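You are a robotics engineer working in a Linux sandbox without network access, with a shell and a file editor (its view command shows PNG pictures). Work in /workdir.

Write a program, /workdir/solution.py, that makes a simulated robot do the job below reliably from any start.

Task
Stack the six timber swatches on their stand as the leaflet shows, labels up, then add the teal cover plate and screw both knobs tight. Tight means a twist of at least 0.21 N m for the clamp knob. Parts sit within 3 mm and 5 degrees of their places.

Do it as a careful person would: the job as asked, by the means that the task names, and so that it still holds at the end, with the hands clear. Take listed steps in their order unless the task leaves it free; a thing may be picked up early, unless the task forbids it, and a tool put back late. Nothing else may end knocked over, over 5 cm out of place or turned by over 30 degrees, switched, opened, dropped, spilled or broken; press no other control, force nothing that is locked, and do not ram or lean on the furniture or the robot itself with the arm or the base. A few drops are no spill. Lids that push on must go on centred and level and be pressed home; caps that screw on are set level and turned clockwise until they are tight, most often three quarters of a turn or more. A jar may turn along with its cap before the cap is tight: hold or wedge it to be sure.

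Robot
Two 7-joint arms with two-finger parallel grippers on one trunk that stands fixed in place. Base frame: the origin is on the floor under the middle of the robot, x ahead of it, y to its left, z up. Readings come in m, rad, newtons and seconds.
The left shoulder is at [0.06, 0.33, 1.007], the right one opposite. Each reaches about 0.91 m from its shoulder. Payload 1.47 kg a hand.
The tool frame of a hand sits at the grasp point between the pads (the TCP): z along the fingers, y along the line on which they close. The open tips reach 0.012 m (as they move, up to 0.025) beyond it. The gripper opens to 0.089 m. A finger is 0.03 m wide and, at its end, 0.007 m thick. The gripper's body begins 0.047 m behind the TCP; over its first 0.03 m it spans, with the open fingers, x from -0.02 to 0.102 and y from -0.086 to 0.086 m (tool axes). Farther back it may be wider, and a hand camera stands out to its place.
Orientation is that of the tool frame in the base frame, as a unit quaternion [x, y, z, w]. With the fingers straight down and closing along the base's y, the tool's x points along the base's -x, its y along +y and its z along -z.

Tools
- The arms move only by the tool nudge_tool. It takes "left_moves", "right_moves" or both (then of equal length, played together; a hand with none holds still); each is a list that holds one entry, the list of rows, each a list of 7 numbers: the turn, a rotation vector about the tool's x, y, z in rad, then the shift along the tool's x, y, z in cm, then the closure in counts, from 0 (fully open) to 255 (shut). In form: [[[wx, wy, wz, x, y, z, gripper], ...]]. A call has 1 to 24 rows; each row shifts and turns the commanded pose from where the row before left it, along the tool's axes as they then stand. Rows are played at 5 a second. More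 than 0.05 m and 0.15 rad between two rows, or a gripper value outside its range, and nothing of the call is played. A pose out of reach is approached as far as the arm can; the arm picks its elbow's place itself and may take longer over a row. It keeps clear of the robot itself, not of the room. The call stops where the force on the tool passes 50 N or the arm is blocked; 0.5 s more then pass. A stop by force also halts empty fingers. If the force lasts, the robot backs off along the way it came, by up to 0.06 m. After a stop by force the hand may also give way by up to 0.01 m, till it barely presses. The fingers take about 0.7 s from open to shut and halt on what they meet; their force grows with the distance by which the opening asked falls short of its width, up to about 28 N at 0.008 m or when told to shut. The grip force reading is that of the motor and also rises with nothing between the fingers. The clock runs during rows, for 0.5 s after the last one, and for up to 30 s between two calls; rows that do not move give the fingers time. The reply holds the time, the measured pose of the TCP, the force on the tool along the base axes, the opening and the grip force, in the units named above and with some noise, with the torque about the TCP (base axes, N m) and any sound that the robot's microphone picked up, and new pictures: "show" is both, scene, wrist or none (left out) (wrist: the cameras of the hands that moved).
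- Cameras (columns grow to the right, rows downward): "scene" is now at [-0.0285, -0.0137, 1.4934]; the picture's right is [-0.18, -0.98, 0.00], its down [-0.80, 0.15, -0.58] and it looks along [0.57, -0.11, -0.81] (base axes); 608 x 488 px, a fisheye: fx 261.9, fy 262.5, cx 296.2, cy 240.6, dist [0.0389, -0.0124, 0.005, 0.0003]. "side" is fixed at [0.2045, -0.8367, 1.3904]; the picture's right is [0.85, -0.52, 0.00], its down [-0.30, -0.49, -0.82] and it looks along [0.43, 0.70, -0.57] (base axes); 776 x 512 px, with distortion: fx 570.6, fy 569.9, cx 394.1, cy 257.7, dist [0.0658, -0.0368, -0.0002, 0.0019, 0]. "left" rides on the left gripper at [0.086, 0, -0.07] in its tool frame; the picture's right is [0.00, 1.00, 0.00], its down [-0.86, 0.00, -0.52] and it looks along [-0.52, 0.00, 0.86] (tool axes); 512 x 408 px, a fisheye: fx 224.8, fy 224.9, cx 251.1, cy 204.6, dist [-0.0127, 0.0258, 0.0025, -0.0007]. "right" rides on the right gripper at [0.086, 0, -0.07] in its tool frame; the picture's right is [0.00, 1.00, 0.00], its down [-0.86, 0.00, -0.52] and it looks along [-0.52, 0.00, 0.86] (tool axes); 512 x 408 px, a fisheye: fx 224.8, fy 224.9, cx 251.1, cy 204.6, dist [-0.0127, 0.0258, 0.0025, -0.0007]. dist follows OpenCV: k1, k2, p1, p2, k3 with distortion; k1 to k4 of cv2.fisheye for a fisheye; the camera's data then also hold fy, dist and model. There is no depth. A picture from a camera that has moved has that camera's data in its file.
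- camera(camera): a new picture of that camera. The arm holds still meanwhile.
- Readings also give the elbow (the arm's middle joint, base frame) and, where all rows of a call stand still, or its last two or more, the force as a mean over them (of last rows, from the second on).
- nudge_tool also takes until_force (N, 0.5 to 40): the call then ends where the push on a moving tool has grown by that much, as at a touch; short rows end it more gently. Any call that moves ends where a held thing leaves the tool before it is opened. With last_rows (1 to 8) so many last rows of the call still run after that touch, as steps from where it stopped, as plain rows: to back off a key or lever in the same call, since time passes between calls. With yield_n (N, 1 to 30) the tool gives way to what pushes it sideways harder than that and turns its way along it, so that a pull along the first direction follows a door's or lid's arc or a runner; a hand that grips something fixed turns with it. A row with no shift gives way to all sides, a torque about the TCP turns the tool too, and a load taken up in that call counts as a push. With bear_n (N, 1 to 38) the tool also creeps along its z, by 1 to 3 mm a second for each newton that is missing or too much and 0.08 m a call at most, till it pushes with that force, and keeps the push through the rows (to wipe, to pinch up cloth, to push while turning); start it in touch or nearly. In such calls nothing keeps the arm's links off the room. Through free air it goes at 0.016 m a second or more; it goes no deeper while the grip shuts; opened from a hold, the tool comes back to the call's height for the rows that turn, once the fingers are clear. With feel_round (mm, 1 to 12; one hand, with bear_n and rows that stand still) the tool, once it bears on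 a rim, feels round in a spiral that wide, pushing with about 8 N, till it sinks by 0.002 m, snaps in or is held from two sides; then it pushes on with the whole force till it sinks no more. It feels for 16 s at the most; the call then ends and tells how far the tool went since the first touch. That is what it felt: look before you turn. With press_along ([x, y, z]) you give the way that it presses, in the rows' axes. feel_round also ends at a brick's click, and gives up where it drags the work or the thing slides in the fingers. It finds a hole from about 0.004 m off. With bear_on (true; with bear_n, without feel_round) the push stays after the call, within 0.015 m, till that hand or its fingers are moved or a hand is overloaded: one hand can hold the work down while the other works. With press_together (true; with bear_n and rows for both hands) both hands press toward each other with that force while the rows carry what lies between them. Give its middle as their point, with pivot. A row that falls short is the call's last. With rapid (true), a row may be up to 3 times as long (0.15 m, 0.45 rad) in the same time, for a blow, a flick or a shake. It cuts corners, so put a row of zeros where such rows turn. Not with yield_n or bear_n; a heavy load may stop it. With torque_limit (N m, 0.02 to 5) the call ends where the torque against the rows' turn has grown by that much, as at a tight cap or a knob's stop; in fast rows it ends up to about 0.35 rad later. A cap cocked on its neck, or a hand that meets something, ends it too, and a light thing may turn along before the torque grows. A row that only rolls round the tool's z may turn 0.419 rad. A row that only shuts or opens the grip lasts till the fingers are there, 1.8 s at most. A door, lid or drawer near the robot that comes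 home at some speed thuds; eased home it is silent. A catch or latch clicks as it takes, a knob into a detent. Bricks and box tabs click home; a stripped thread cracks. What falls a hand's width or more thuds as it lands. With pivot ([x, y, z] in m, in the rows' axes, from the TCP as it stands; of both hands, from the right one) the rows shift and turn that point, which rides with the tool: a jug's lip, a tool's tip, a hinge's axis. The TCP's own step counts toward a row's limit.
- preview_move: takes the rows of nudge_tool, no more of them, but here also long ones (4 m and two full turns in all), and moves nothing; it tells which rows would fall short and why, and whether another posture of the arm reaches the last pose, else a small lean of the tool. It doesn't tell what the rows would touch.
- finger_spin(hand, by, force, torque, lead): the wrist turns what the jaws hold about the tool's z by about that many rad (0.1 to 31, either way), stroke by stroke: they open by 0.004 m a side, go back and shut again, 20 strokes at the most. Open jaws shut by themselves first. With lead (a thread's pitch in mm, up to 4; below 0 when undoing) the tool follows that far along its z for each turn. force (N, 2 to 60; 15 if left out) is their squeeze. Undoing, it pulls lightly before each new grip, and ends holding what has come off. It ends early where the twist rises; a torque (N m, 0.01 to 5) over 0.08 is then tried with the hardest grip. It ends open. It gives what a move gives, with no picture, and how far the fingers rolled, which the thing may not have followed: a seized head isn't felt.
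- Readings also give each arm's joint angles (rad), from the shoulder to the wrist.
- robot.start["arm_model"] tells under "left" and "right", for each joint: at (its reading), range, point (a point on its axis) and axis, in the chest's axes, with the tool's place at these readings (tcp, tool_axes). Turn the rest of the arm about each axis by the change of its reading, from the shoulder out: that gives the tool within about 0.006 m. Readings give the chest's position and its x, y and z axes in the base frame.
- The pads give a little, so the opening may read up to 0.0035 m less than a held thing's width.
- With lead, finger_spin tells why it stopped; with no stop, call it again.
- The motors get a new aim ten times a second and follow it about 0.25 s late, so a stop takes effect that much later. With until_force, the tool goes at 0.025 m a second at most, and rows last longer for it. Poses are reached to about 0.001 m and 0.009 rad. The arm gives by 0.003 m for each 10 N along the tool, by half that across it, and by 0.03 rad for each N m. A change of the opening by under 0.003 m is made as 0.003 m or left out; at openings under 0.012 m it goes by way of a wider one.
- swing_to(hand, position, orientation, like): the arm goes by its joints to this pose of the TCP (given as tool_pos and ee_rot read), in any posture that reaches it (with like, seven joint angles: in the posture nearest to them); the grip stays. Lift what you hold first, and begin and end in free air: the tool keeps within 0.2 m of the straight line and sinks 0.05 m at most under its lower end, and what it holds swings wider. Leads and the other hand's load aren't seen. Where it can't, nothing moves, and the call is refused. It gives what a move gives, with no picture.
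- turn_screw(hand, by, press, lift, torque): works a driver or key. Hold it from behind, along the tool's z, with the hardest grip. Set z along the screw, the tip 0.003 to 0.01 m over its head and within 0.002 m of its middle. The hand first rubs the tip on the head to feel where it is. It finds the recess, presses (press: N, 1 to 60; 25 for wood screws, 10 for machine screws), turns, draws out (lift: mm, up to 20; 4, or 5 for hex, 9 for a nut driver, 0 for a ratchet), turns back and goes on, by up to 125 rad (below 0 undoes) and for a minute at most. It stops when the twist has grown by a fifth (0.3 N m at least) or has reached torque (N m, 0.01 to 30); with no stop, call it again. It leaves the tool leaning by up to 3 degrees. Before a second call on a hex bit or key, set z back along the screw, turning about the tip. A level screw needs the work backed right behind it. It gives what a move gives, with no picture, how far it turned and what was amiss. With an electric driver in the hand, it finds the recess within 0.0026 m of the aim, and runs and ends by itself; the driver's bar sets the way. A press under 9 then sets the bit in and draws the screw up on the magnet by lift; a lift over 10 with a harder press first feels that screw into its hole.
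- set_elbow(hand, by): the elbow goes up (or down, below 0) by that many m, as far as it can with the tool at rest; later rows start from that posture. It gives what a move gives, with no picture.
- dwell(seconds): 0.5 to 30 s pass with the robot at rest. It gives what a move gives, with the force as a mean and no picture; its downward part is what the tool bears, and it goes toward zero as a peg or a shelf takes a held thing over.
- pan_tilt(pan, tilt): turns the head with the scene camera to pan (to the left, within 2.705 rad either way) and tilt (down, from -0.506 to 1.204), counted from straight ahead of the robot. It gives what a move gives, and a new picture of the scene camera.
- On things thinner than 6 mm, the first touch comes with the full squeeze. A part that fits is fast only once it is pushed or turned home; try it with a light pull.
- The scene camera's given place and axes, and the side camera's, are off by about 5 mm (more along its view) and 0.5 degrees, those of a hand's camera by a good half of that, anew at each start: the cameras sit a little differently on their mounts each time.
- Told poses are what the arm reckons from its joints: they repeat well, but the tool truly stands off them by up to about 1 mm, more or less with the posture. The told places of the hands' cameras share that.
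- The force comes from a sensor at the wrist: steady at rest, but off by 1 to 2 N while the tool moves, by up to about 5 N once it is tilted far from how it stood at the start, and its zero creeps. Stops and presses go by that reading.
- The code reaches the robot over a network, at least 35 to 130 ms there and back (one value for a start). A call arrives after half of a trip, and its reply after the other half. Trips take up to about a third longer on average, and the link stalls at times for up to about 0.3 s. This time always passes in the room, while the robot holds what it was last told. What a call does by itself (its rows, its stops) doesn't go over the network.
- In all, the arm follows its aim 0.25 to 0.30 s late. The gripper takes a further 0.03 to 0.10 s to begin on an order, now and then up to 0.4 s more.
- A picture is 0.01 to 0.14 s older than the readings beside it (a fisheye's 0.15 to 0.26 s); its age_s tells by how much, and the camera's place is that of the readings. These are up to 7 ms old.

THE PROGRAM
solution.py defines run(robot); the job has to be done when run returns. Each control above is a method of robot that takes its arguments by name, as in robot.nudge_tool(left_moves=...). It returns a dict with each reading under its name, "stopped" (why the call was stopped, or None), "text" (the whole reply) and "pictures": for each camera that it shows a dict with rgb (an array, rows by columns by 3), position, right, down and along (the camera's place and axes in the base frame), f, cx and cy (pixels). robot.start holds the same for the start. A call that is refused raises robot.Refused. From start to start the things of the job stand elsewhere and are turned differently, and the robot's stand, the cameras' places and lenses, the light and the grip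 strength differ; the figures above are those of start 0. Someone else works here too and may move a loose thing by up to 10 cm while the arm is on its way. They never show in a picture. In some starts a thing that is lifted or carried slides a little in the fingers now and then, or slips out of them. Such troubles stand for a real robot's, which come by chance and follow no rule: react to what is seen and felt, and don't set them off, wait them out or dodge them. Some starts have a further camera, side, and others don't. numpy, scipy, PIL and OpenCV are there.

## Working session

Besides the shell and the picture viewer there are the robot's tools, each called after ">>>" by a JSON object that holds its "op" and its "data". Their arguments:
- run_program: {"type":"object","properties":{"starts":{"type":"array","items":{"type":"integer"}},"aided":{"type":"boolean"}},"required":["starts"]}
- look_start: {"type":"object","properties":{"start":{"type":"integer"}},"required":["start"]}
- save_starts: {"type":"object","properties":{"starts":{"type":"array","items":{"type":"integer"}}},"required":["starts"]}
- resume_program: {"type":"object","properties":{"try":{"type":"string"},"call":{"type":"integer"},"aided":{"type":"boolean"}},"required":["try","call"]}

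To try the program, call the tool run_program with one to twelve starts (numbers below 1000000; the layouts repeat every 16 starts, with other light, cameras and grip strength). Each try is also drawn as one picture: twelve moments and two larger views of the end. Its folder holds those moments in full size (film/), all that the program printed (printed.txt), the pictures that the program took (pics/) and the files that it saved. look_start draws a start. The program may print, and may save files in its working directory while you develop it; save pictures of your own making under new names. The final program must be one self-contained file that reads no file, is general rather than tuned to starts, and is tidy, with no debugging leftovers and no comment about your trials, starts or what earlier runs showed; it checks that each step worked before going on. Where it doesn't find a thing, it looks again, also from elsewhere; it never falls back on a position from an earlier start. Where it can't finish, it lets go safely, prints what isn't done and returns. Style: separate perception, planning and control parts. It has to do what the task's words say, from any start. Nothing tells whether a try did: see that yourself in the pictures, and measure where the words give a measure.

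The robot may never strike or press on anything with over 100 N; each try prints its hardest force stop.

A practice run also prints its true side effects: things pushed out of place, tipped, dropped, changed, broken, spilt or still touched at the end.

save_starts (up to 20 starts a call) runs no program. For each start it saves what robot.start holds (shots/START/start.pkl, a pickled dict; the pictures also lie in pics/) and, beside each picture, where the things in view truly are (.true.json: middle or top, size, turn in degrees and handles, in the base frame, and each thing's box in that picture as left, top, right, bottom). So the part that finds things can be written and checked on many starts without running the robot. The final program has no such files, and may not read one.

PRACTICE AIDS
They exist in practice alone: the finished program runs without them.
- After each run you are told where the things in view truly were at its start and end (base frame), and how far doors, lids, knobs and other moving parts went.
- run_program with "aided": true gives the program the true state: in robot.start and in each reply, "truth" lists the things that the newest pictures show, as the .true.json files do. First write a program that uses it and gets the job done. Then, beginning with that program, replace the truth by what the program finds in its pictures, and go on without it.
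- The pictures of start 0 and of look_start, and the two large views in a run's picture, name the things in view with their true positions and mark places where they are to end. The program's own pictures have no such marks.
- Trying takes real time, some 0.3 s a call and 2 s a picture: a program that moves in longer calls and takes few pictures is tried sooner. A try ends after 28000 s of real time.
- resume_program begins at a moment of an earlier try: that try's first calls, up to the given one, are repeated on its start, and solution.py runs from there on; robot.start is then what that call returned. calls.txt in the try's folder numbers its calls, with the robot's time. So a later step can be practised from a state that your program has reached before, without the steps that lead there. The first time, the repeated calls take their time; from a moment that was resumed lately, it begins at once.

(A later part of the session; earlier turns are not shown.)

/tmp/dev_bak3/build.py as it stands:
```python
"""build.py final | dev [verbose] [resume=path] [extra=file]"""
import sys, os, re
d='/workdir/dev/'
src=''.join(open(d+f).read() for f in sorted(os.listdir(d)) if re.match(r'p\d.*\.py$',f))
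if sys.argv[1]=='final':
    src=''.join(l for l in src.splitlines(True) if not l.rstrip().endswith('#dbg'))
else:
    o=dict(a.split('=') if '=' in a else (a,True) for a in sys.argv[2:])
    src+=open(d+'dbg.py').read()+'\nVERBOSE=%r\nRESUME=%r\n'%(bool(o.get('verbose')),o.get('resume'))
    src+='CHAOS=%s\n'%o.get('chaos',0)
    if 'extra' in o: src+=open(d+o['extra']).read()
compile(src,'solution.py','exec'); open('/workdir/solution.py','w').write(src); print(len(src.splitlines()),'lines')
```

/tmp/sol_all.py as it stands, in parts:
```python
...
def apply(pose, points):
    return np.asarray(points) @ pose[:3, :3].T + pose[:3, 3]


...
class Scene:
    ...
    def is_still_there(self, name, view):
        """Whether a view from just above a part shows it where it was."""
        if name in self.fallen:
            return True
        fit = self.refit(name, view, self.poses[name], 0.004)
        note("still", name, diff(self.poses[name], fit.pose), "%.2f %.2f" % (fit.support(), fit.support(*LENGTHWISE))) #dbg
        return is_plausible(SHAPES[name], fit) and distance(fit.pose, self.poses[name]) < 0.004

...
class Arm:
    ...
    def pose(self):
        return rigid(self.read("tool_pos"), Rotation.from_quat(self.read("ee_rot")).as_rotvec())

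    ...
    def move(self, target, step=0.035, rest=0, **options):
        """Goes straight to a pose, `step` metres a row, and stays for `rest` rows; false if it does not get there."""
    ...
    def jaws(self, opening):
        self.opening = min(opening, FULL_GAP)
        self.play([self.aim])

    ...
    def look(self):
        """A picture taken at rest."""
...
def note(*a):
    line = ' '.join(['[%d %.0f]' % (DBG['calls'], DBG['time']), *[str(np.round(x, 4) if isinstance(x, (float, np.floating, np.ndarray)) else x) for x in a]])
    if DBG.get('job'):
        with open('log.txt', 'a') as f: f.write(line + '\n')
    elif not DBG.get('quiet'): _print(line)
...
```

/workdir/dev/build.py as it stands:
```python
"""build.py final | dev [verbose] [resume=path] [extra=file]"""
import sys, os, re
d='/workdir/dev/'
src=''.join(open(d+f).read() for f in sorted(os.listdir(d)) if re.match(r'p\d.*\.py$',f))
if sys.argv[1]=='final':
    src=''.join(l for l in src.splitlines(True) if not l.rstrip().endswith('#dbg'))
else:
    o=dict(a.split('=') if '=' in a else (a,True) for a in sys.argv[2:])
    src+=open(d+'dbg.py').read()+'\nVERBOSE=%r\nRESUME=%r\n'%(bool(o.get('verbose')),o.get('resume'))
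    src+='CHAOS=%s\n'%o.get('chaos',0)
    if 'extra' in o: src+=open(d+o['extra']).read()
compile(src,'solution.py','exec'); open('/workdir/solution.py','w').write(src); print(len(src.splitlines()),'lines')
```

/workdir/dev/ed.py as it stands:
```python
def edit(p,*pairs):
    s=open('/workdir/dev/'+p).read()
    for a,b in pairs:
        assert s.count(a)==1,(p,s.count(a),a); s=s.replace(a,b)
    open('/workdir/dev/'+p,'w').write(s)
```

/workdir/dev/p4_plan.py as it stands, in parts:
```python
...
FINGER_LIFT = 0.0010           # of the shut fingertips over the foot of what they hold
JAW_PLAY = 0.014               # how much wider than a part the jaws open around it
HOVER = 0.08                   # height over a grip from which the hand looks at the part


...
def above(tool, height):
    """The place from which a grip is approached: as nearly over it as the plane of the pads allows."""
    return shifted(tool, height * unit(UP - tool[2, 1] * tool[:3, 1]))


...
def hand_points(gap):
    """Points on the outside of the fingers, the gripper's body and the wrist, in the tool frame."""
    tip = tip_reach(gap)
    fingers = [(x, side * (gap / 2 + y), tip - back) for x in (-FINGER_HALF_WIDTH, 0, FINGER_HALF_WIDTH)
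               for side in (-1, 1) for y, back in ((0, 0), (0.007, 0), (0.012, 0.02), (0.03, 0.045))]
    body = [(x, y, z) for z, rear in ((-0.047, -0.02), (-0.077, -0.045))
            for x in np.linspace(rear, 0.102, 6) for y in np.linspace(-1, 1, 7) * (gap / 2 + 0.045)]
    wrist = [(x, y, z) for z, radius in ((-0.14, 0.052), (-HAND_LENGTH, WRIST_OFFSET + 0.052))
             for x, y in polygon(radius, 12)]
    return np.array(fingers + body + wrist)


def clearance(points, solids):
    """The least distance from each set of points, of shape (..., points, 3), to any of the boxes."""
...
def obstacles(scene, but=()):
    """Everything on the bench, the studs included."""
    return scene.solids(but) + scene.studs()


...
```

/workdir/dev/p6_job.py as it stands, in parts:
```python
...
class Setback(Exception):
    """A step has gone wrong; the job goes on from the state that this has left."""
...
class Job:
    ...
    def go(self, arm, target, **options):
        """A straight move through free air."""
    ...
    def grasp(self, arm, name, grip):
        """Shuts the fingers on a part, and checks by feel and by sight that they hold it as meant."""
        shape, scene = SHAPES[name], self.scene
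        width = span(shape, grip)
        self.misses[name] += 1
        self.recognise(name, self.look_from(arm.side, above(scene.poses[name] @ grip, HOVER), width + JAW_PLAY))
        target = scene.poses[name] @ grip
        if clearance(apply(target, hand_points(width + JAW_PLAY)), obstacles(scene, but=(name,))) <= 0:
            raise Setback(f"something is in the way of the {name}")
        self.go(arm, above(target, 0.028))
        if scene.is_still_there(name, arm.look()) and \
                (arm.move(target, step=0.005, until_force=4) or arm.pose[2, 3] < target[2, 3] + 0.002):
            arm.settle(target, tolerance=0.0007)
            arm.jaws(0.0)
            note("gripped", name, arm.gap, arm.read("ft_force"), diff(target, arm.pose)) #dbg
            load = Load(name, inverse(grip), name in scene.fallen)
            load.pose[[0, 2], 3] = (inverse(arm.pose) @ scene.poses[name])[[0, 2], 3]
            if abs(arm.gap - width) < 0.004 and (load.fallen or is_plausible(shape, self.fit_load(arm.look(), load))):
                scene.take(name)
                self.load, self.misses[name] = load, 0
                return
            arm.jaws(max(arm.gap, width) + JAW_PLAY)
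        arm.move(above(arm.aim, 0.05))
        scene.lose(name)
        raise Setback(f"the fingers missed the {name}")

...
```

```bash
cd /workdir/dev; mkdir -p old6; cp p*.py old6/; python build.py dev >/dev/null; python t7.py > /tmp/t7_before.txt; python - <<'E'
from ed import edit
edit('p4_plan.py',("((0, 0), (0.007, 0), (0.012, 0.02), (0.03, 0.045))]","((0, 0), (0.007, 0), (0.011, 0.008), (0.012, 0.02), (0.03, 0.045))]"))
E
python build.py dev; python t7.py > /tmp/t7_after.txt; cat /tmp/t7_before.txt; echo; cat /tmp/t7_after.txt
```

```text
2157 lines
0 12.5s [-0.049  0.009] sec>r0 cov>r0 | tea>l12,0(0.61 0.07 55) oak>l0,0(0.62 0.09 19) lar>l12,0(0.61 0.10 -6)
1 15.6s [-0.05  0.  ] fir>r0 sec>r0 cov>r0 | ipe>r0,0(0.75 -0.41 1) tea>l0,0(0.60 0.12 -73) ced>r0,0(0.71 -0.51 9) oak>l0,0(0.58 0.12 -68) lar>l12,0(0.61 0.10 -3)
2 13.0s [-0.079  0.014] sec>r0 cov>r0 | tea>l0,0(0.58 0.11 80) oak>l0,0(0.58 0.12 -71) lar>l0,0(0.61 0.10 22)
3 17.1s [-0.066 -0.024] sec>r0 cov>r0 | tea>l0,0(0.58 0.09 73) ced>r12,0(0.71 -0.51 1) oak>l0,0(0.58 0.12 68) lar>l0,0(0.62 0.09 8)
4 22.0s [-0.11  0.  ] fir>r0 sec>r0 cov>r0 | ipe>r12,0(0.75 -0.44 -29) tea>l0,0(0.57 0.04 86) oak>l0,0(0.62 0.09 8) lar>l0,0(0.61 0.10 6)
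5 23.9s [-0.11  0.  ] fir>r0 sec>r0 cov>r0 | tea>l0,0(0.60 0.07 69) oak>l0,0(0.58 0.12 71) lar>l12,0(0.62 0.09 11)
6 13.1s [-0.079  0.014] cov>r0 | tea>l0,0(0.56 0.05 92) ced>r12,0(0.71 -0.53 12) oak>l0,0(0.56 0.06 87) lar>l0,0(0.60 0.11 57)
7 10.0s [-0.056 -0.021] cov>r0 | tea>l0,0(0.57 0.04 92) oak>l0,0(0.62 0.09 9) lar>l0,0(0.61 0.10 4)
8 8.6s [-0.049 -0.009] cov>r0 | tea>l0,0(0.60 0.12 -67) oak>l12,0(0.58 0.12 68) lar>l0,0(0.61 0.10 13)
9 8.8s [-0.049  0.009] cov>r0 | tea>l0,0(0.60 0.11 -67) oak>l12,0(0.62 0.07 18) lar>l0,0(0.61 0.10 0)
10 15.5s [-0.047 -0.017] sec>r0 cov>r0 | tea>l0,0(0.57 0.10 -86) ced>r24,0(0.71 -0.51 -16) oak>l0,0(0.57 0.10 -90) lar>l0,0(0.62 0.09 -2)
11 17.9s [-0.09  0.  ] sec>r0 cov>r0 | tea>l12,0(0.56 0.04 92) oak>l0,0(0.62 0.07 19) lar>l0,0(0.61 0.10 6)
12 15.4s [-0.06  0.  ] sec>r0 cov>r0 | tea>l0,0(0.56 0.10 90) ced>r12,0(0.71 -0.51 -28) oak>l0,0(0.56 0.15 -93) lar>l0,0(0.61 0.10 9)
13 11.7s [-0.06  0.  ] cov>r0 | tea>l0,0(0.61 0.10 -67) oak>l0,0(0.62 0.09 12) lar>l0,0(0.62 0.09 4) pin>r0,25(0.73 -0.34 1)
14 6.4s [-0.078 -0.045] | tea>r12,0(0.73 -0.36 30) ced>r0,0(0.71 -0.50 3) oak>l0,0(0.62 0.07 -5) lar>l0,0(0.61 0.10 -7)
15 11.5s [-0.08  0.  ] fir>r0 sec>r0 | tea>r12,0(0.68 -0.39 -6) ced>r12,0(0.71 -0.51 0) oak>l0,0(0.62 0.07 12) lar>l0,0(0.61 0.10 0)

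0 12.6s [-0.049  0.009] sec>r0 cov>r0 | tea>l12,0(0.61 0.07 55) oak>l0,0(0.62 0.09 19) lar>l12,0(0.61 0.10 -6)
1 15.9s [-0.05  0.  ] fir>r0 sec>r0 cov>r0 | ipe>r0,0(0.75 -0.41 1) tea>l0,0(0.60 0.12 -73) ced>r0,0(0.71 -0.51 9) oak>l0,0(0.58 0.12 -68) lar>l12,0(0.61 0.10 -3)
2 13.7s [-0.079  0.014] sec>r0 cov>r0 | tea>l0,0(0.58 0.11 80) oak>l0,0(0.58 0.12 -71) lar>l0,0(0.61 0.10 22)
3 17.7s [-0.066 -0.024] sec>r0 cov>r0 | tea>l0,0(0.58 0.09 73) ced>r12,0(0.71 -0.51 1) oak>l0,0(0.58 0.12 68) lar>l0,0(0.62 0.09 8)
4 23.0s [-0.11  0.  ] fir>r0 sec>r0 cov>r0 | ipe>r12,0(0.75 -0.41 1) tea>l0,0(0.57 0.04 86) oak>l0,0(0.62 0.09 8) lar>l0,0(0.61 0.10 6)
5 24.6s [-0.11  0.  ] fir>r0 sec>r0 cov>r0 | tea>l0,0(0.60 0.07 69) oak>l0,0(0.58 0.12 71) lar>l12,0(0.62 0.09 11)
6 13.8s [-0.079  0.014] cov>r0 | tea>l0,0(0.56 0.05 92) ced>r12,0(0.71 -0.53 12) oak>l0,0(0.56 0.06 87) lar>l0,0(0.60 0.11 57)
7 10.4s [-0.056 -0.021] cov>r0 | tea>l0,0(0.57 0.04 92) oak>l0,0(0.62 0.09 9) lar>l0,0(0.61 0.10 4)
8 8.5s [-0.049 -0.009] cov>r0 | tea>l0,0(0.60 0.12 -67) oak>l12,0(0.58 0.12 68) lar>l0,0(0.61 0.10 13)
9 9.0s [-0.049  0.009] cov>r0 | tea>l0,0(0.60 0.11 -67) oak>l12,0(0.62 0.07 18) lar>l0,0(0.61 0.10 0)
10 15.7s [-0.047 -0.017] sec>r0 cov>r0 | tea>l0,0(0.57 0.07 94) ced>r24,0(0.71 -0.51 -16) oak>l0,0(0.58 0.09 -75) lar>l0,0(0.62 0.09 -2)
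11 17.8s [-0.09  0.  ] sec>r0 cov>r0 | tea>l12,0(0.56 0.04 92) oak>l0,0(0.62 0.07 19) lar>l0,0(0.61 0.10 6)
12 15.7s [-0.06  0.  ] sec>r0 cov>r0 | tea>l0,0(0.56 0.10 90) ced>r12,0(0.71 -0.51 -28) oak>l0,0(0.56 0.14 -93) lar>l0,0(0.61 0.10 9)
13 12.8s [-0.06  0.  ] cov>r0 | ipe>r0,-75(0.72 -0.40 -2) tea>l0,0(0.61 0.10 -67) oak>l0,0(0.62 0.09 12) lar>l0,0(0.62 0.09 4) pin>r0,25(0.73 -0.34 1)
14 6.5s [-0.078 -0.045] | tea>r12,-25(0.75 -0.36 30) ced>r0,0(0.71 -0.50 3) oak>l0,0(0.62 0.07 -5) lar>l0,0(0.61 0.10 -7)
15 26.1s [-0.089  0.016] fir>r0 sec>r0 cov>r0 | tea>r12,0(0.68 -0.39 -6) ced>r12,0(0.71 -0.51 0) oak>l36,-50(0.60 -0.39 -63) lar>l0,0(0.61 0.10 15)
```

```bash
cd /workdir/dev; cat p3_find.py; cat p2_calib.py
```

```text
# ---- Telling whether a fit shows the part ----

ENDS = ("label end", "hole end")
LENGTHWISE = ("hole", "mark", *ENDS)       # the features that pin a board down along its length


def shows_label(shape, pose, view):
    """Whether a swatch is white on its label and brown before and beside it; this pins down its length."""
    def blueness(xs, ys):
        points = apply(pose, [[[x, y, 0.0] for y in ys] for x in xs])
        colour = sample(view.rgb, view.project(points)).mean(1) + 6
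        return np.log(colour[:, 2] / colour[:, 0])[view.sees(points).all(1)]

    start, across = shape.mark[0, 0], (-0.016, -0.012, -0.008, 0.008, 0.012, 0.016)
    wood = blueness(np.arange(start - 0.006, -shape.length / 2 + 0.006, -0.004), across)
    label, rim = (blueness(start + np.array([0.004, 0.0065, 0.009]), ys) for ys in (across, (-0.022, 0.022)))
    if len(wood) < 6 or not len(label) or not len(rim):
        return False
    brown = np.median(wood)
    step = label.mean() - brown
    return step > 0.15 and max(wood.max(), rim.mean()) - brown < 0.65 * step


def is_convincing(shape, fit, view):
    """Whether a fit shows this very part, face up: its outline, its holes or studs and, on a swatch, its length."""
    if fit.count() < 20 or fit.support() < 0.65:
        return False
    if shape.kind == "stand":
        return fit.count("stud", "mark") >= 8 and fit.support("stud", "mark") > 0.55
    if shape.kind == "knob":
        return fit.count("side") >= 8 and fit.support("side") > 0.7 and fit.support("hole") > 0.5
    if fit.count("hole") < 24 or fit.support("hole") < 0.68:
        return False
    return shape.kind == "cover" or (fit.count("mark") >= 5 and fit.support("mark") > 0.5
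                                     and shows_label(shape, fit.pose, view))


def is_plausible(shape, fit):
    """A milder test, for a known part that the fingers hide or shade."""
    return fit.support() > 0.45 if shape.kind == "knob" else min(fit.support(), fit.support(*LENGTHWISE)) > 0.55


def fit_held(shape, guess, view):
    """Fits a part between the jaws, where it can only have slid or pivoted along the pads."""
    turn = max(shape.turns, key=lambda turn: abs((guess @ turn)[:3, 1] @ view.tool[:3, 1]))
    near, wide = (fit_shape(shape, guess @ turn, [view], HELD, {0: along, 2: 0.004, 4: pitch})
                  for along, pitch in ((0.006, 0.06), (0.016, 0.2)))
    fit = wide if wide.support() > near.support() + 0.05 else near
    held = inverse(view.tool) @ fit.pose
    x, y = unit(held[:3, 0] * (1, 0, 1)), np.sign(held[1, 1]) * np.array([0, 1, 0])
    held[:3] = np.column_stack([x, y, np.cross(x, y), held[:3, 3] * (1, 0, 1)])
    return replace(fit, pose=view.tool @ held @ inverse(turn))


# ---- The scene ----

class Scene:
    """What is known of the bench: the poses of the stand and the loose parts, and what is on the studs."""

    def __init__(self):
        self.bench = BENCH_HEIGHT
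        self.outline = None
        self.poses = {}
        self.fallen = set()            # those among them that do not simply lie face up on the bench
        self.stacked = []
        self.last_seen = {}            # of the parts that have gone missing

    def missing(self):
        return [name for name in SHAPES if name not in self.poses and name not in self.stacked]

    def next_part(self):
        return next((name for name in LAYERS + KNOBS if name not in self.stacked), None)

    def possible_tops(self):
        """The top layer of the stack, and the next one too if nobody knows where that is."""
        stacked = [layer for layer in LAYERS if layer in self.stacked]
        return stacked[-1:] + [layer for layer in LAYERS[len(stacked):][:1] if layer not in self.poses]

    def uppermost_fallen(self):
        return max(sorted(self.fallen), key=lambda name: apply(self.poses[name], SHAPES[name].middle)[2])

    def take(self, name):
        """Strikes a part off the bench and returns its pose, if that was known."""
        self.fallen.discard(name)
        return self.poses.pop(name, None)

    def lose(self, name, guess=None):
        known = self.take(name)
        self.last_seen[name] = known if guess is None else guess
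        if name in self.stacked:
            self.stacked.remove(name)

    def lying(self, name, pose):
        """The pose flat on the bench that is nearest to the given one."""
        return level((*pose[:2, 3], self.bench + SHAPES[name].height), yaw_of(pose))

    def place_of(self, name):
        return self.poses["stand"] @ seat(name)

    def on_studs(self, name, pose):
        """Whether the part whose turn it is has the studs through its holes, at any height."""
        if name != self.next_part() or "stand" not in self.poses or tilt_of(pose) > 0.25:
            return False
        shape = SHAPES[name]
        holes = apply(inverse(self.poses["stand"]) @ pose, [shape.middle + (x, 0, 0) for x in shape.holes])
        return all(np.hypot(np.abs(x - np.array(STUD_X)).min(), y) < 0.003 and z < STUD_HEIGHT for x, y, z in holes)

    def solids(self, but=(), stand=None):
        """Boxes of everything that lies about or is stacked."""
        poses, stand = dict(self.poses), self.poses.get("stand") if stand is None else stand
        if stand is not None:
            poses.update({name: stand @ seat(name) for name in self.stacked})
        return [solid(SHAPES[name], pose) for name, pose in poses.items() if name not in but]

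    def studs(self):
        """A box round both studs, if it is known where they are."""
        low, high = np.array([STUD_X[0] - 0.005, -0.005, 0]), np.array([STUD_X[1] + 0.005, 0.005, STUD_HEIGHT])
        return [(self.poses["stand"], low, high)] if "stand" in self.poses else []

    # -- Parts that lie flat --

    def refit(self, name, view, guess, reach=0.008, hidden=()):
        """Fits a part that lies on the bench."""
        solids = [*self.solids((name,), guess if name == "stand" else None), *hidden]
        search = {0: reach, 1: reach, 5: 0.4 if name in KNOBS else 0.06}
        return fit_shape(SHAPES[name], self.lying(name, guess), [view], LYING * (1, 1, 2, 1, 1, 1), search, solids)

    def shows(self, name, fit, view):
        """Whether a fit shows this very part; a stack hides what tells the stand's ends apart, and does so itself."""
        if name == "stand" and fit.count() >= 40 and fit.support() > 0.7 and \
                any(self.shows_seated(top, view, fit.pose) for top in self.possible_tops()):
            return True
        if name == "stand" and self.stacked:
            return False
        return is_convincing(SHAPES[name], fit, view) and not (name in LAYERS and self.is_propped_up(name, fit, view))

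    def is_propped_up(self, name, fit, view):
        """Whether a board fits clearly better when it is allowed to tilt or to lie higher."""
        if fit.support() > 0.92:
            return False
        free = fit_shape(SHAPES[name], fit.pose, [view], FALLEN, None, self.solids((name,)))
        raised = tilt_of(free.pose) > 0.05 or (free.pose - fit.pose)[2, 3] > 0.004
        return raised and free.support() > fit.support() + 0.08

    def confirm(self, name, view):
        """Measures a part anew; false where the view does not show it near its known place."""
        if name in self.fallen:
            pose, middle = self.borne_out(name, self.poses[name], [view]), SHAPES[name].middle
            return pose is not None and pose[:3, 2] @ self.poses[name][:3, 2] > 0.9 and \
                np.linalg.norm(apply(pose, middle) - apply(self.poses[name], middle)) < 0.006
        fit = self.refit(name, view, self.poses[name])
        if not self.shows(name, fit, view):
            note("unconfirmed", name, show(fit)) #dbg
            return False
        note("confirm", name, diff(self.poses[name], fit.pose), show(fit), truth_diff(name, fit.pose)) #dbg
        self.poses[name] = fit.pose
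        return True

    def track_stand(self, views):
        """Follows a small shift of the stand by its outline alone, whatever may be on it."""
        if (stand := self.poses.get("stand")) is None:
            return
        fits = [self.refit("stand", view, stand, 0.012) for view in views if view.range_to(stand) < 0.3]
        fits = [fit for fit in fits if fit.count("side") >= 50 and fit.count(*ENDS) >= 12 and
                min(fit.support("side"), fit.support(*ENDS)) > 0.8]
        if fits:
            self.poses["stand"] = max(fits, key=Fit.merit).pose
        note("track", stand is not None and diff(stand, self.poses["stand"]), len(fits)) #dbg

    def is_still_there(self, name, view):
        """Whether a view from just above a part shows it where it was."""
        if name in self.fallen:
            return True
        fit = self.refit(name, view, self.poses[name], 0.004)
        note("still", name, diff(self.poses[name], fit.pose), "%.2f %.2f" % (fit.support(), fit.support(*LENGTHWISE))) #dbg
        return is_plausible(SHAPES[name], fit) and distance(fit.pose, self.poses[name]) < 0.004

    def forget_moved(self, view):
        """Drops the parts whose known places the view shows well, but without them."""
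        for name, pose in list(self.poses.items()):
            if name not in self.fallen and view.range_to(pose) < 0.35:
                fit = self.refit(name, view, pose, 0.004)
                if fit.count() >= (24 if name in KNOBS else 50) and fit.support() < 0.5:
                    note("forget", name, show(fit)) #dbg
                    self.lose(name)

    def find_missing(self, views, but=None):
        """Searches the views for missing parts that lie flat and enters them; true if there are any."""
        plan, missing = BenchPlan(views, self.bench + 0.011), self.missing()
        if self.outline is None:
            self.outline = plan.bench_outline()
        for name in (name for name in missing if name != but):
            shape = SHAPES[name]
            taken = [(SHAPES[other], pose) for other, pose in self.poses.items()]
            fits = [self.convincing_fit(name, views, level((*place, self.bench + shape.height), yaw + end))
                    for place, yaw in plan.candidates(shape, self.outline, taken, 4)
                    for end in ((0, np.pi) if shape.symmetry > np.pi else (0,))]
            if any(fits):
                self.poses[name] = max(filter(None, fits), key=Fit.support).pose
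                note("found", name, self.poses[name][:3, 3], truth_diff(name, self.poses[name])) #dbg
        return self.missing() != missing

    def convincing_fit(self, name, views, guess):
        """The fit from the nearest view that gives a convincing one."""
        for view in sorted(views, key=lambda view: view.range_to(guess))[:2]:
            fit = self.refit(name, view, guess, 0.015)
            if self.shows(name, fit, view):
                return fit
        return None

    # -- Parts on the studs --

    def fit_stacked(self, name, view, stand, hidden=()):
        """Fits a part on the studs, which leave it free only in height and, if it is a knob, in its turn."""
        search = {2: 0.008, 5: 0.4} if name in KNOBS else {0: 0.002, 1: 0.002}
        spread = np.array([0.0007, 0.0007, 0.004, 0.003, 0.003, 0.5 if name in KNOBS else 0.02])
        solids = [*self.solids((name,), stand), *hidden]
        return fit_shape(SHAPES[name], stand @ seat(name), [view], spread, search, solids)

    def shows_seated(self, name, view, stand, hidden=(), play=0.004):
        """Whether the view shows a layer within `play` of its place on a stand at this pose."""
        fit = self.fit_stacked(name, view, stand, hidden)
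        off = inverse(stand @ seat(name)) @ fit.pose
        if play < 0.004 or hidden: note("seat?", name, diff(stand @ seat(name), fit.pose), show(fit)) #dbg
        return fit.count("side") >= 8 and fit.support("side", "mark", *ENDS) > 0.7 and \
            np.abs(off[:3, 3]).max() < play and tilt_of(off) < 0.04

    def knob_on_stud(self, name, view):
        """The pose of a knob that the view shows on its stud, or None."""
        fit, place = self.fit_stacked(name, view, self.poses["stand"]), self.place_of(name)
        note("knob", name, diff(place, fit.pose), show(fit)) #dbg
        shown = fit.count("side") >= 20 and fit.support("side") > 0.55 and fit.support("hole") > 0.55
        there = distance(fit.pose, place) < 0.003 and fit.pose[2, 3] > place[2, 3] - 0.003
        return fit.pose if shown and there else None

    def stand_has_moved(self, view, hidden):
        """Whether a view from beside the stand fails to show it, or the top of its stack, in the known place."""
        stand, layers = self.poses["stand"], [layer for layer in self.stacked if layer in LAYERS]
        if layers:
            return not self.shows_seated(layers[-1], view, stand, hidden)
        fit = self.refit("stand", view, stand, 0.004, hidden)
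        note("staging", diff(stand, fit.pose), show(fit)) #dbg
        return fit.support() < 0.65 or distance(stand, fit.pose) > 0.003

    # -- Parts that have fallen --

    def silhouettes(self, name, views):
        """What the views say of a part, once all else that is known is taken into account."""
        explained = {kind: self.solids([name, *(other for other in SHAPES if SHAPES[other].kind != kind)])
                     for kind in ("stand", "swatch", "cover", "knob")}
        explained["knob"] += self.studs()
        if "stand" in self.poses:
            mark = np.pad(SHAPES["stand"].mark, ((0, 0), (0, 1)))
            explained["cover"].append((self.poses["stand"], mark.min(0) - 0.002, mark.max(0) + 0.002))
        return Silhouettes(SHAPES[name], views, self.bench, self.outline, explained)

    def borne_out(self, name, guess, views):
        """The pose of a fallen part near the guess, if the views bear one out."""
        if name in KNOBS:
            rims = apply(guess, KNOB.rims)
            rests = min(rims[:, 2].min() - self.bench, clearance(rims, self.solids((name,)))) < 0.005
            return guess if rests and self.silhouettes(name, views).agreement(guess) > 0.25 else None
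        fit = fit_fallen(SHAPES[name], guess, views, self.solids((name,)))
        note("fallen fit", name, diff(guess, fit.pose), show(fit)) #dbg
        shown = fit.support() > 0.75 and fit.count(*LENGTHWISE) >= 15 and fit.support(*LENGTHWISE) > 0.65
        return fit.pose if shown else None

    def find_on_studs(self, name, views):
        """The pose of the part whose turn it is, if it has slid down the studs or hangs on them."""
        if name != self.next_part() or "stand" not in self.poses:
            return None
        if name in KNOBS:
            return next((pose for view in views if (pose := self.knob_on_stud(name, view)) is not None), None)
        heights = np.arange(0, STUD_HEIGHT + 0.006 - seat(name)[2, 3], 0.01)
        fits = [fit_shape(SHAPES[name], shifted(self.place_of(name), height * UP), views, FALLEN, {2: 0.006, 4: 0.15},
                          self.solids()) for height in heights]
        best = max(fits, key=Fit.support)
        note("on studs?", name, diff(self.place_of(name), best.pose), show(best)) #dbg
        whole = best.support() > 0.65 and best.support("mark", "label end") > 0.7
        return best.pose if whole and self.on_studs(name, best.pose) else None

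    def find_fallen(self, name, views):
        """Searches the views for a part in any pose. Enters it where they show it closely; else notes where to look."""
        pose = self.find_on_studs(name, views)
        if pose is not None and (name in KNOBS or (pose - self.place_of(name))[2, 3] < 0.0025):
            self.stacked.append(name)
            return True
        if pose is None:
            guess = self.last_seen[name] = self.silhouettes(name, views).search()
            close = [view for view in views if view.range_to(guess) < 0.29]
            note("guess", name, guess[:3, 3], np.degrees(tilt_of(guess)), len(close)) #dbg
            pose = self.borne_out(name, guess, close) if len(close) >= 2 else None
        if pose is not None:
            self.poses[name] = pose
            self.fallen.add(name)
            note("found fallen", name, pose[:3, 3], np.degrees(tilt_of(pose)), truth_diff(name, rigid(apply(pose, SHAPES[name].middle)))) #dbg
        return pose is not None


def calibrate(views, poses, bench, bench_spread):
    """Adjusts a hand camera's mount, the bench height and the parts' places until all views agree.

    Updates the views' mount and `poses` in place and returns the bench height.
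    """
    mount, names, seed = views[0].mount, list(poses), bench
    jitter = np.zeros((len(views), 3))     # each told hand position is a little off
    spread = np.concatenate([[0.003] * 3, [0.006] * 3, [bench_spread], [0.01, 0.01, 0.1] * len(names),
                             np.full(jitter.size, 0.0003)])

    def unpack(step):
        moves, wobble = np.split(step[7:], [3 * len(names)])
        placed = {name: level((*poses[name][:2, 3] + (dx, dy), bench + step[6] + SHAPES[name].height),
                              yaw_of(poses[name]) + turn)
                  for name, (dx, dy, turn) in zip(names, moves.reshape(-1, 3))}
        return mount + step[:6], placed, jitter + wobble.reshape(-1, 3)

    def residuals(step):
        new_mount, placed, wobble = unpack(step)
        cameras = [shifted(view.told @ rigid(new_mount[:3], new_mount[3:]), w) for view, w in zip(views, wobble)]
        return np.concatenate([edges.misses(placed[name], cameras[i]) for i, name, edges in matches])

    for search in ({0: 0.009, 1: 0.009, 5: 0.04}, {0: 0.003, 1: 0.003, 5: 0.02}):
        matches = []
        for i, view in enumerate(views):
            for name in names:
                fit = fit_shape(SHAPES[name], poses[name], [view], LYING * (1, 1, 8, 1, 1, 1), search)
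                if fit.count() >= 30 and fit.support() > 0.7:
                    edges = visible_edges(SHAPES[name], fit.pose, view)
                    edges.measure(fit.pose, 1.5)
                    matches.append((i, name, edges))
        if not matches:
            break
        weights = np.concatenate([edges.weight for _, _, edges in matches]) / 4
        for _ in range(2):
            offset = np.concatenate([mount, [bench - seed], np.zeros(3 * len(names)), jitter.ravel()])
            step = robust_step(residuals, len(spread), weights, spread, offset)
            mount[:], placed, jitter = unpack(step)
            poses.update(placed)
            bench += step[6]
    calibrate.dbg = jitter, residuals(0 * step), matches #dbg
    return bench
```

```bash
cd /workdir/dev; cp old6/p4_plan.py .; python - <<'E'
from ed import edit
edit('p4_plan.py',("JAW_PLAY = 0.014               # how much wider than a part the jaws open around it\n",
"JAW_PLAY = 0.014               # how much wider than a part the jaws open around it\nNARROW_PLAY = 0.008            # and where something else lies close beside it\n"))
edit('p6_job.py',("""        if clearance(apply(target, hand_points(width + JAW_PLAY)), obstacles(scene, but=(name,))) <= 0:
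            raise Setback(f"something is in the way of the {name}")
        self.go(arm, above(target, 0.028))
        if scene.is_still_there(name, arm.look()) and \\
                (arm.move(target, step=0.005, until_force=4) or arm.pose[2, 3] < target[2, 3] + 0.002):
""","""        room = clearance(apply(target, hand_points(width + JAW_PLAY)), obstacles(scene, but=(name,)))
        if room <= 0:
            raise Setback(f"something is in the way of the {name}")
        self.go(arm, above(target, 0.028))
        there = scene.is_still_there(name, arm.look())
        if there and room < 0.005 and name not in scene.fallen:
            note("NARROW", name, room) #dbg
            arm.jaws(width + NARROW_PLAY)
        if there and (arm.move(target, step=0.005, until_force=4) or arm.pose[2, 3] < target[2, 3] + 0.002):
"""))
E
python build.py dev
```

```text
2162 lines
```

>>> {"op": "run_program", "data": {"starts": [309,1013,13,1006], "aided": true}}

```text
start 309: the program ran to its end; ended at 1344 s after 580 calls; force stops 0; side effects: none; picture: runs/030_start309/film.png
truly, at the start (base frame, m): swatch stand middle [0.785, -0.134, 0.793], turned -104.0 degrees; ipe swatch middle [0.689, -0.385, 0.746], turned 2.0 degrees; teak swatch middle [0.716, 0.069, 0.746], turned 9.0 degrees; cedar swatch middle [0.724, -0.468, 0.746], turned -1.0 degrees; oak swatch middle [0.654, 0.279, 0.746], turned 11.0 degrees; larch swatch middle [0.749, 0.165, 0.746], turned 11.0 degrees; pine swatch middle [0.733, -0.31, 0.746], turned 1.0 degrees; cover plate middle [0.602, -0.057, 0.744], turned -94.0 degrees; clamp knob middle [0.672, -0.15, 0.748], turned -91.0 degrees; clamp knob middle [0.653, -0.212, 0.748], turned -112.0 degrees
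truly, at the end (base frame, m): swatch stand middle [0.777, -0.136, 0.793], turned -106.0 degrees; ipe swatch middle [0.777, -0.134, 0.759], turned -106.0 degrees; teak swatch middle [0.78, -0.125, 0.771], turned -106.0 degrees; cedar swatch middle [0.783, -0.116, 0.783], turned -106.0 degrees; oak swatch middle [0.785, -0.106, 0.795], turned -106.0 degrees; larch swatch middle [0.788, -0.096, 0.807], turned -106.0 degrees; pine swatch middle [0.791, -0.086, 0.819], turned -106.0 degrees; cover plate middle [0.793, -0.077, 0.829], turned -106.0 degrees; clamp knob middle [0.786, -0.103, 0.841], turned 94.0 degrees; clamp knob middle [0.801, -0.05, 0.841], turned 83.0 degrees
Setback: the fingers missed the cover.
Setback: the cover slipped out of the fingers.
The first knob took a twist of 0.29 N m.
The second knob took a twist of 0.29 N m.
The stack is built and both knobs are tight.

start 1013: the program ran to its end; ended at 1253 s after 529 calls; force stops 0; side effects: none; picture: runs/030_start1013/film.png
truly, at the start (base frame, m): swatch stand middle [0.785, -0.134, 0.793], turned -104.0 degrees; ipe swatch middle [0.689, -0.385, 0.746], turned 2.0 degrees; teak swatch middle [0.716, 0.069, 0.746], turned 9.0 degrees; cedar swatch middle [0.724, -0.468, 0.746], turned -1.0 degrees; oak swatch middle [0.654, 0.279, 0.746], turned 11.0 degrees; larch swatch middle [0.749, 0.166, 0.746], turned 11.0 degrees; pine swatch middle [0.733, -0.31, 0.746], turned 1.0 degrees; cover plate middle [0.602, -0.056, 0.744], turned -94.0 degrees; clamp knob middle [0.672, -0.149, 0.748], turned -91.0 degrees; clamp knob middle [0.653, -0.211, 0.748], turned -112.0 degrees
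truly, at the end (base frame, m): swatch stand middle [0.773, -0.142, 0.793], turned -106.0 degrees; ipe swatch middle [0.774, -0.141, 0.759], turned -106.0 degrees; teak swatch middle [0.777, -0.131, 0.771], turned -105.0 degrees; cedar swatch middle [0.78, -0.122, 0.783], turned -105.0 degrees; oak swatch middle [0.782, -0.112, 0.795], turned -106.0 degrees; larch swatch middle [0.785, -0.101, 0.807], turned -105.0 degrees; pine swatch middle [0.786, -0.093, 0.819], turned -106.0 degrees; cover plate middle [0.79, -0.082, 0.829], turned 74.0 degrees; clamp knob middle [0.798, -0.055, 0.841], turned 91.0 degrees; clamp knob middle [0.783, -0.109, 0.841], turned 88.0 degrees
The first knob took a twist of 0.29 N m.
The second knob took a twist of 0.30 N m.
The stack is built and both knobs are tight.

start 13: the program ran to its end; ended at 1326 s after 585 calls; force stops 0; side effects: none; picture: runs/030_start13/film.png
truly, at the start (base frame, m): swatch stand middle [0.768, -0.136, 0.793], turned -80.0 degrees; ipe swatch middle [0.712, -0.381, 0.746], turned -2.0 degrees; teak swatch middle [0.662, 0.095, 0.746], turned -7.0 degrees; cedar swatch middle [0.664, -0.513, 0.746], turned -3.0 degrees; oak swatch middle [0.678, 0.274, 0.746], turned 12.0 degrees; larch swatch middle [0.732, 0.18, 0.746], turned 4.0 degrees; pine swatch middle [0.733, -0.31, 0.746], turned 1.0 degrees; cover plate middle [0.621, -0.049, 0.744], turned -82.0 degrees; clamp knob middle [0.603, -0.139, 0.748], turned -68.0 degrees; clamp knob middle [0.606, -0.232, 0.748], turned -56.0 degrees
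truly, at the end (base frame, m): swatch stand middle [0.759, -0.122, 0.793], turned -80.0 degrees; ipe swatch middle [0.758, -0.12, 0.759], turned -80.0 degrees; teak swatch middle [0.757, -0.111, 0.771], turned -80.0 degrees; cedar swatch middle [0.755, -0.101, 0.783], turned -80.0 degrees; oak swatch middle [0.753, -0.091, 0.795], turned -80.0 degrees; larch swatch middle [0.752, -0.081, 0.807], turned -79.0 degrees; pine swatch middle [0.749, -0.072, 0.819], turned -80.0 degrees; cover plate middle [0.748, -0.062, 0.829], turned 100.0 degrees; clamp knob middle [0.742, -0.034, 0.841], turned 44.0 degrees; clamp knob middle [0.752, -0.089, 0.841], turned -153.0 degrees
Setback: the cover slipped out of the fingers.
The first knob took a twist of 0.29 N m.
The second knob took a twist of 0.31 N m.
The stack is built and both knobs are tight.

start 1006: the program ran to its end; ended at 1235 s after 535 calls; force stops 0; side effects: none; picture: runs/030_start1006/film.png
truly, at the start (base frame, m): swatch stand middle [0.787, -0.105, 0.793], turned -89.0 degrees; ipe swatch middle [0.666, -0.404, 0.746], turned 5.0 degrees; teak swatch middle [0.664, 0.081, 0.746], turned 0.0 degrees; cedar swatch middle [0.747, -0.496, 0.746], turned 3.0 degrees; oak swatch middle [0.677, 0.288, 0.746], turned 25.0 degrees; larch swatch middle [0.625, 0.159, 0.746], turned -7.0 degrees; pine swatch middle [0.614, -0.304, 0.746], turned -15.0 degrees; cover plate middle [0.589, -0.027, 0.744], turned -104.0 degrees; clamp knob middle [0.604, -0.146, 0.748], turned -110.0 degrees; clamp knob middle [0.572, -0.223, 0.748], turned -67.0 degrees
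truly, at the end (base frame, m): swatch stand middle [0.78, -0.119, 0.793], turned -90.0 degrees; ipe swatch middle [0.781, -0.118, 0.759], turned -90.0 degrees; teak swatch middle [0.781, -0.108, 0.771], turned -90.0 degrees; cedar swatch middle [0.781, -0.098, 0.783], turned -90.0 degrees; oak swatch middle [0.781, -0.088, 0.795], turned -90.0 degrees; larch swatch middle [0.78, -0.077, 0.807], turned -91.0 degrees; pine swatch middle [0.78, -0.068, 0.818], turned -90.0 degrees; cover plate middle [0.781, -0.058, 0.828], turned -90.0 degrees; clamp knob middle [0.78, -0.029, 0.841], turned 178.0 degrees; clamp knob middle [0.78, -0.085, 0.841], turned 111.0 degrees
The first knob took a twist of 0.28 N m.
The second knob took a twist of 0.31 N m.
The stack is built and both knobs are tight.
```

```bash
cd /workdir; for r in runs/030_*; do echo $r; grep -n -A3 "NARROW" $r/log.txt | cut -c1-200 | head -24; done; grep -n -B8 "missed the cover" runs/030_start309/log.txt | cut -c1-220
```

```text
runs/030_start1006
runs/030_start1013
321:[303 535] NARROW pine 0.0026
322-[305 538]     r [ 0.7327 -0.3099  0.7636] d(0.5 -0.2 0.1|0 -6 2) F [-0.8, -0.5, 0.4] [0.08, -0.13, -0.01] g 0.0585 {'until_force': 4} q [0.0, 1.0, -0.0, 1.2, 0.0, 1.0, 0.0] 
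323-[306 539]     r [ 0.7327 -0.3099  0.7636] d(0.4 -0.1 0.3|0 -6 2) F [-0.7, -0.5, 0.0] [0.08, -0.11, -0.01] g 0.0585  q [0.0, 1.0, -0.0, 1.2, 0.0, 1.0, 0.0] 
324-[307 540] gripped pine 0.05 [-0.9, -0.6, -0.2] d(0.4 -0.2 0.2|0 -6 2)
runs/030_start13
runs/030_start309
26-[23 66] drag [-0.11  0.    0.  ] ['cover', 'first knob', 'second knob'] -0.084
27-[23 66] move cover right lean 0.0 x 0.0 to [ 0.57   -0.2875  0.7484] 85.6757 tilt 0.0 hand 0.0
28-[24 82]     r [ 0.6019 -0.0568  0.8834] d(0.0 0.1 -0.7|4 -4 -0) F [-0.2, -0.4, -0.1] [0.06, -0.03, -0.02] g 0.064  q [0.5, 0.5, -0.1, 1.5, 0.0, 1.1, -1.1] 
29-[25 83]     r [ 0.6019 -0.0568  0.8443] d(0.8 -0.3 -0.5|1 -1 2) F [-0.7, -0.1, 0.2] [0.01, -0.09, -0.01] g 0.064  q [0.6, 0.6, -0.1, 1.6, 0.1, 1.0, -1.1] 
30-[26 84] confirm cover d(0.9 -0.7 1.0|-0 -0 1) hole:32/0.93 holeE:10/1.00 side:40/1.00 T(0.7 1.1 -0.3)
31-[27 85]     r [ 0.6027 -0.0559  0.7933] d(0.3 -0.1 -1.3|0 -0 3) F [-0.2, -0.4, 0.1] [0.05, -0.04, -0.01] g 0.064  q [0.5, 0.7, -0.1, 1.6, 0.1, 0.9, -1.1] 
32-[28 86] still cover d(-3.1 -2.2 -0.9|0 0 54) 0.22 0.17
33-[29 87]     r [ 0.6027 -0.0559  0.8433] d(0.0 -0.2 -0.4|-0 -3 3) F [0.1, -0.1, -0.1] [0.01, 0.02, 0.0] g 0.064  q [0.5, 0.6, -0.1, 1.6, 0.1, 1.0, -1.1] 
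34:[29 87] >> Setback: the fingers missed the cover.
```

```bash
cd /workdir/dev; python build.py final; cd ..; awk 'length>120' solution.py | wc -l; grep -n -i -E "dbg|note\(|truth|chaos|checkpoint|open\(|pickle|start [0-9]|trial|TODO" solution.py; python -m pyflakes solution.py 2>&1 | head; cat dev/p2b_colour.py
```

```text
2042 lines
0
python3.13: No module named pyflakes
# ---- Finding parts by their colours ----

def materials(colours, seen):
    """How much colours look like each material. They are taken relative to the pale blue bench top,
    which cancels the colour cast."""
    red, green, blue = np.moveaxis(np.log(colours + 6), -1, 0)
    blueness, greenness = blue - red, green - (red + blue) / 2
    bright = seen & (blue > np.percentile(blue[seen], 50))
    top = bright & (blueness >= np.percentile(blueness[bright], 60))
    blueness, greenness, lightness = (x - np.median(x[top]) for x in (blueness, greenness, green))
    teal = ramp(greenness, 0.025, 0.06) * ramp(blueness, -0.3, -0.2)
    wood = ramp(blueness, -0.3, -0.42)
    grey = ramp(blueness, -0.08, -0.14) * (1 - wood) * (1 - teal) * ramp(lightness, 0.1, 0.0)
    black = ramp(lightness, -0.95, -1.15) * (1 - wood)
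    return {"bench": ramp(blueness, -0.14, -0.08) * (1 - teal) * ramp(lightness, -1.2, -0.8), "swatch": wood,
            "cover": teal, "stand": grey, "knob": np.maximum(grey * ramp(lightness, -0.1, -0.3), black), "black": black}


class BenchPlan:
    """Views merged into a plan from above that tells for each cell how much it looks like each material."""
    CELL = 0.003

    def __init__(self, views, height):
        self.cells = np.stack(np.meshgrid(np.arange(0.38, 0.98, self.CELL), np.arange(-0.85, 0.65, self.CELL), [height],
                                          indexing="ij"), -1)[:, :, 0]
        looks, weights = [], []
        for view in views:
            seen = view.sees(self.cells)
            looks.append(materials(sample(cv2.GaussianBlur(view.rgb, (0, 0), 0.8), view.project(self.cells)), seen))
            weights.append(seen * unit(view.camera[:3, 3] - self.cells)[..., 2] ** 6)
        self.share = {material: (sum(w * look[material] for w, look in zip(weights, looks)) / (sum(weights) + 1e-6))
                      .astype(np.float32) for material in looks[0]}

    def bench_outline(self):
        """Corners of the bench top, anticlockwise. The parts and glare may cut its colour into several pieces."""
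        mask = cv2.morphologyEx((self.share["bench"] > 0.6).astype(np.uint8), cv2.MORPH_OPEN, np.ones((5, 5), np.uint8))
        _, labels, stats, _ = cv2.connectedComponentsWithStats(mask)
        areas = stats[1:, cv2.CC_STAT_AREA]
        top = self.cells[np.isin(labels, 1 + np.flatnonzero(areas > 0.05 * areas.max()))]
        return cv2.convexHull(top[:, :2].astype(np.float32))[:, 0].astype(float)

    def candidates(self, shape, outline, taken, count):
        """Likely poses of a shape on the bench top, best first, away from the parts in `taken`."""
        material = self.share[shape.kind].copy()
        for other, pose in taken:
            local = np.abs(apply(inverse(pose), self.cells))
            material[(local[..., 0] < other.length / 2 + 0.003) & (local[..., 1] < other.width / 2 + 0.003)] = 0
        reach = int(np.hypot(shape.length, shape.width) / 2 / self.CELL) + 5
        offsets = np.moveaxis(np.mgrid[-reach:reach + 1, -reach:reach + 1], 0, -1) * self.CELL
        yaws = np.arange(0, min(shape.symmetry, np.pi), np.radians(15 if shape.kind == "knob" else 5))
        responses = []
        for yaw in yaws:
            beyond = np.abs(offsets @ level((0, 0, 0), yaw)[:2, :2]) - (shape.length / 2, shape.width / 2)
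            inside, rim = beyond.max(-1) < 0, (beyond.max(-1) > 0.003) & (beyond.max(-1) < 0.012)
            ends = rim & (beyond[..., 1] < 0)
            kernel = inside / inside.sum() - 0.5 * rim / rim.sum() - 0.3 * ends / ends.sum()
            responses.append(cv2.filter2D(material, -1, kernel, borderType=cv2.BORDER_CONSTANT))
        best, best_yaw = np.max(responses, 0) * on_worktop(outline, self.cells), yaws[np.argmax(responses, 0)]
        for _ in range(count):
            cell = np.unravel_index(best.argmax(), best.shape)
            if best[cell] < 0.25:
                return
            yield self.cells[cell][:2], best_yaw[cell]
            best[np.linalg.norm(self.cells - self.cells[cell], axis=-1) < 0.03] = 0


def on_worktop(outline, points):
    """Which points are over the part of the bench that the hands can get at."""
    return (depth_inside(outline, points) > 0) & (points[..., 0] < FARTHEST)


# ---- Finding a fallen part in any pose ----

def prism_surface(outline, top, bottom, spacing):
    """Points on a prism, and their normals scaled by the area that each stands for."""
    rim, tangents, _ = trace(outline, spacing)
    girth = np.linalg.norm(outline - np.roll(outline, 1, 0), axis=1).sum()
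    reach = int(outline.max() / spacing)
    cells = np.mgrid[-reach:reach + 1, -reach:reach + 1, 0:1].reshape(3, -1).T * spacing
    cells = cells[depth_inside(outline, cells) > spacing / 3]
    face = np.vstack([cells, rim])
    areas = np.repeat([spacing ** 2, girth / len(rim) * spacing / 2], [len(cells), len(rim)])[:, None]
    flank = np.cross(tangents, UP) * girth / len(rim) * (top - bottom) / 2
    return (np.vstack([face + top * UP, face + bottom * UP, rim + top * UP, rim + bottom * UP]),
            np.vstack([areas * UP, -areas * UP, flank, flank]))


def surface(shape):
    """A part's surface as points, scaled normals and whether each point is of brass."""
    if shape.kind != "knob":
        points, normals = prism_surface(shape.outline, 0.0, -shape.height, 0.0125)
        return points, normals, np.zeros(len(points), bool)
    slimmer = 0.91 * shape.outline     # blur thins dark things
    body = prism_surface(slimmer, -0.001, shape.undercut - shape.height + 0.001, 0.0045)
    boss = prism_surface(polygon(BOSS_RADIUS - 0.001, 10), shape.undercut - shape.height, 0.001 - shape.height, 0.0045)
    boss[1][:, 2] -= 0.7 * np.linalg.norm(boss[1][:, :2], axis=1)     # the body hides the boss from above
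    points, normals = (np.vstack(pair) for pair in zip(body, boss))
    brass, radius = np.arange(len(points)) >= len(body[0]), np.linalg.norm(points[:, :2], axis=1)
    shown = np.where(brass, normals[:, 2] < 0, (normals[:, 2] >= 0) | (radius > BOSS_RADIUS)) & (radius > 0.003)
    return points[shown], normals[shown], brass[shown]


class Silhouettes:
    """For each pixel of some views: does it speak for a part being there (1), against it (-1), or neither?

    `explained` gives, for each material, the boxes of the known things that have its colour.
    """

    def __init__(self, shape, views, bench, outline, explained):
        self.shape, self.views, self.bench, self.outline = shape, views, bench, outline
        self.points, self.normals, self.brass = surface(shape)
        self.evidence = [self.read(view, explained) for view in views]

    def read(self, view, explained):
        """Evidence for the part's own colour and for brass, which has the colour of wood."""
        ground = view.on_plane(self.bench)
        seen = view.sees(ground)
        share = materials(cv2.GaussianBlur(view.rgb, (0, 0), 0.6), seen)
        counts = {kind: (depth_inside(self.outline, ground) > 0) & ~view.hidden(ground, explained[kind])
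                  for kind in (self.shape.kind, "swatch")}
        if self.shape.kind == "knob":      # on the grey plate, only black counts
            counts["knob"] &= (share["black"] > 0.5) | ~view.hidden(ground, explained["stand"])
        layers = [np.minimum(2 * share[kind] - 1, counts[kind]) * seen for kind in (self.shape.kind, "swatch")]
        return np.stack(layers, -1).astype(np.float32)

    def votes(self, poses):
        """The evidence at each point of the part in each view, and the share of the pictures that it stands for."""
        points, normals = carried(poses, self.points), self.normals @ np.swapaxes(poses[:, :3, :3], 1, 2)
        votes, weights = [], []
        for view, evidence in zip(self.views, self.evidence):
            sight = view.camera[:3, 3] - points
            values = sample(evidence, view.project(points))
            votes.append(np.where(self.brass, values[..., 1], values[..., 0]))
            weights.append(np.maximum((sight * normals).sum(-1), 0) / np.linalg.norm(sight, axis=-1) ** 3)
        return np.hstack(votes), np.hstack(weights)

    def agreement(self, pose):
        votes, weights = self.votes(pose[None])
        note("agreement", np.average(votes, weights=weights)) #dbg
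        return np.average(votes, weights=weights)

    def likely_places(self, count):
        """The places over the bench where the views agree best on the part's colour."""
        step = self.shape.width / 5
        places = np.mgrid[0.4:FARTHEST:step, -0.75:0.55:step, self.bench + 0.007:self.bench + 0.11:step]
        places = np.moveaxis(places, 0, -1).reshape(-1, places.shape[-1], 3)
        places = places[on_worktop(self.outline, places[:, 0])]
        colour = sum(sample(cv2.GaussianBlur(evidence.max(-1) if self.brass.any() else evidence[..., 0], (0, 0), 3),
                            view.project(places)) for view, evidence in zip(self.views, self.evidence))
        return places.reshape(-1, 3)[np.argsort(-colour.ravel())[:count]]

    def search(self):
        """The pose with most evidence, bred from random ones. A knob always rests on one of its faces."""
        shape, random, count = self.shape, np.random.default_rng(0), 1200
        square = rigid(turn=Rotation.create_group("O").as_rotvec())
        places = random.choice(self.likely_places(120), 3 * count)
        poses = rigid(places, random.uniform(0, 2 * np.pi, (3 * count, 1)) * UP)
        poses, centring = poses @ random.choice(square, 3 * count), rigid(-shape.middle)
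        for scale in np.geomspace(1, 0.04, 30):
            gaps = carried(poses @ centring, shape.rims)[..., 2].min(1) - self.bench
            poses[:, 2, 3] -= np.where(gaps < 0.005, gaps, 0)
            poses = poses[carried(poses @ centring, shape.rims)[..., 2].max(1) < self.bench + 0.15]
            votes, weights = self.votes(poses @ centring)
            best = poses[np.argsort(-(votes * weights).sum(1))[:count // 12]]
            parents = random.choice(best, count)
            shifts, turns = random.normal(size=(2, count, 3)) * scale * shape.width / 5
            turns /= np.array([shape.width, shape.length, shape.length]) / 2
            children = parents @ rigid(shifts, turns[:, :1] * parents[:, 2, :3] if shape.kind == "knob" else turns)
            children[::6] = children[::6] @ random.choice(square, count // 6)
            poses = np.vstack([best, children])
        pose = best[0] @ centring
        return shape.turned(pose, (np.pi, 0, 0)) if pose[2, 2] < 0 and shape.kind != "knob" else pose


def fit_fallen(shape, guess, views, solids):
    """Fits the edges of a board that may lie either way round and either way up."""
    def refined(pose):
        for search in ({2: 0.005, 3: 0.15, 4: 0.05}, {0: 0.004, 1: 0.003, 2: 0.003}):
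            fit = fit_shape(replace(shape, kind="blank", mark=None), pose, views, FALLEN, search, solids)
            pose = fit.pose
        return fit

    guesses = [guess, shape.turned(guess, (-wrap(np.arctan2(guess[2, 1], guess[2, 2]), np.pi / 2), 0, 0))]
    for _ in range(2):
        fits = [refined(shape.turned(pose, end * UP)) for pose in guesses for end in (0, np.pi)]
        guesses = [max(fits, key=Fit.merit).pose]
    faces = [fit_shape(shape, shape.turned(guesses[0], (side, 0, 0)), views, FALLEN, None, solids)
             for side in (0, np.pi)]
    return max(faces, key=lambda fit: fit.merit("mark"))
```

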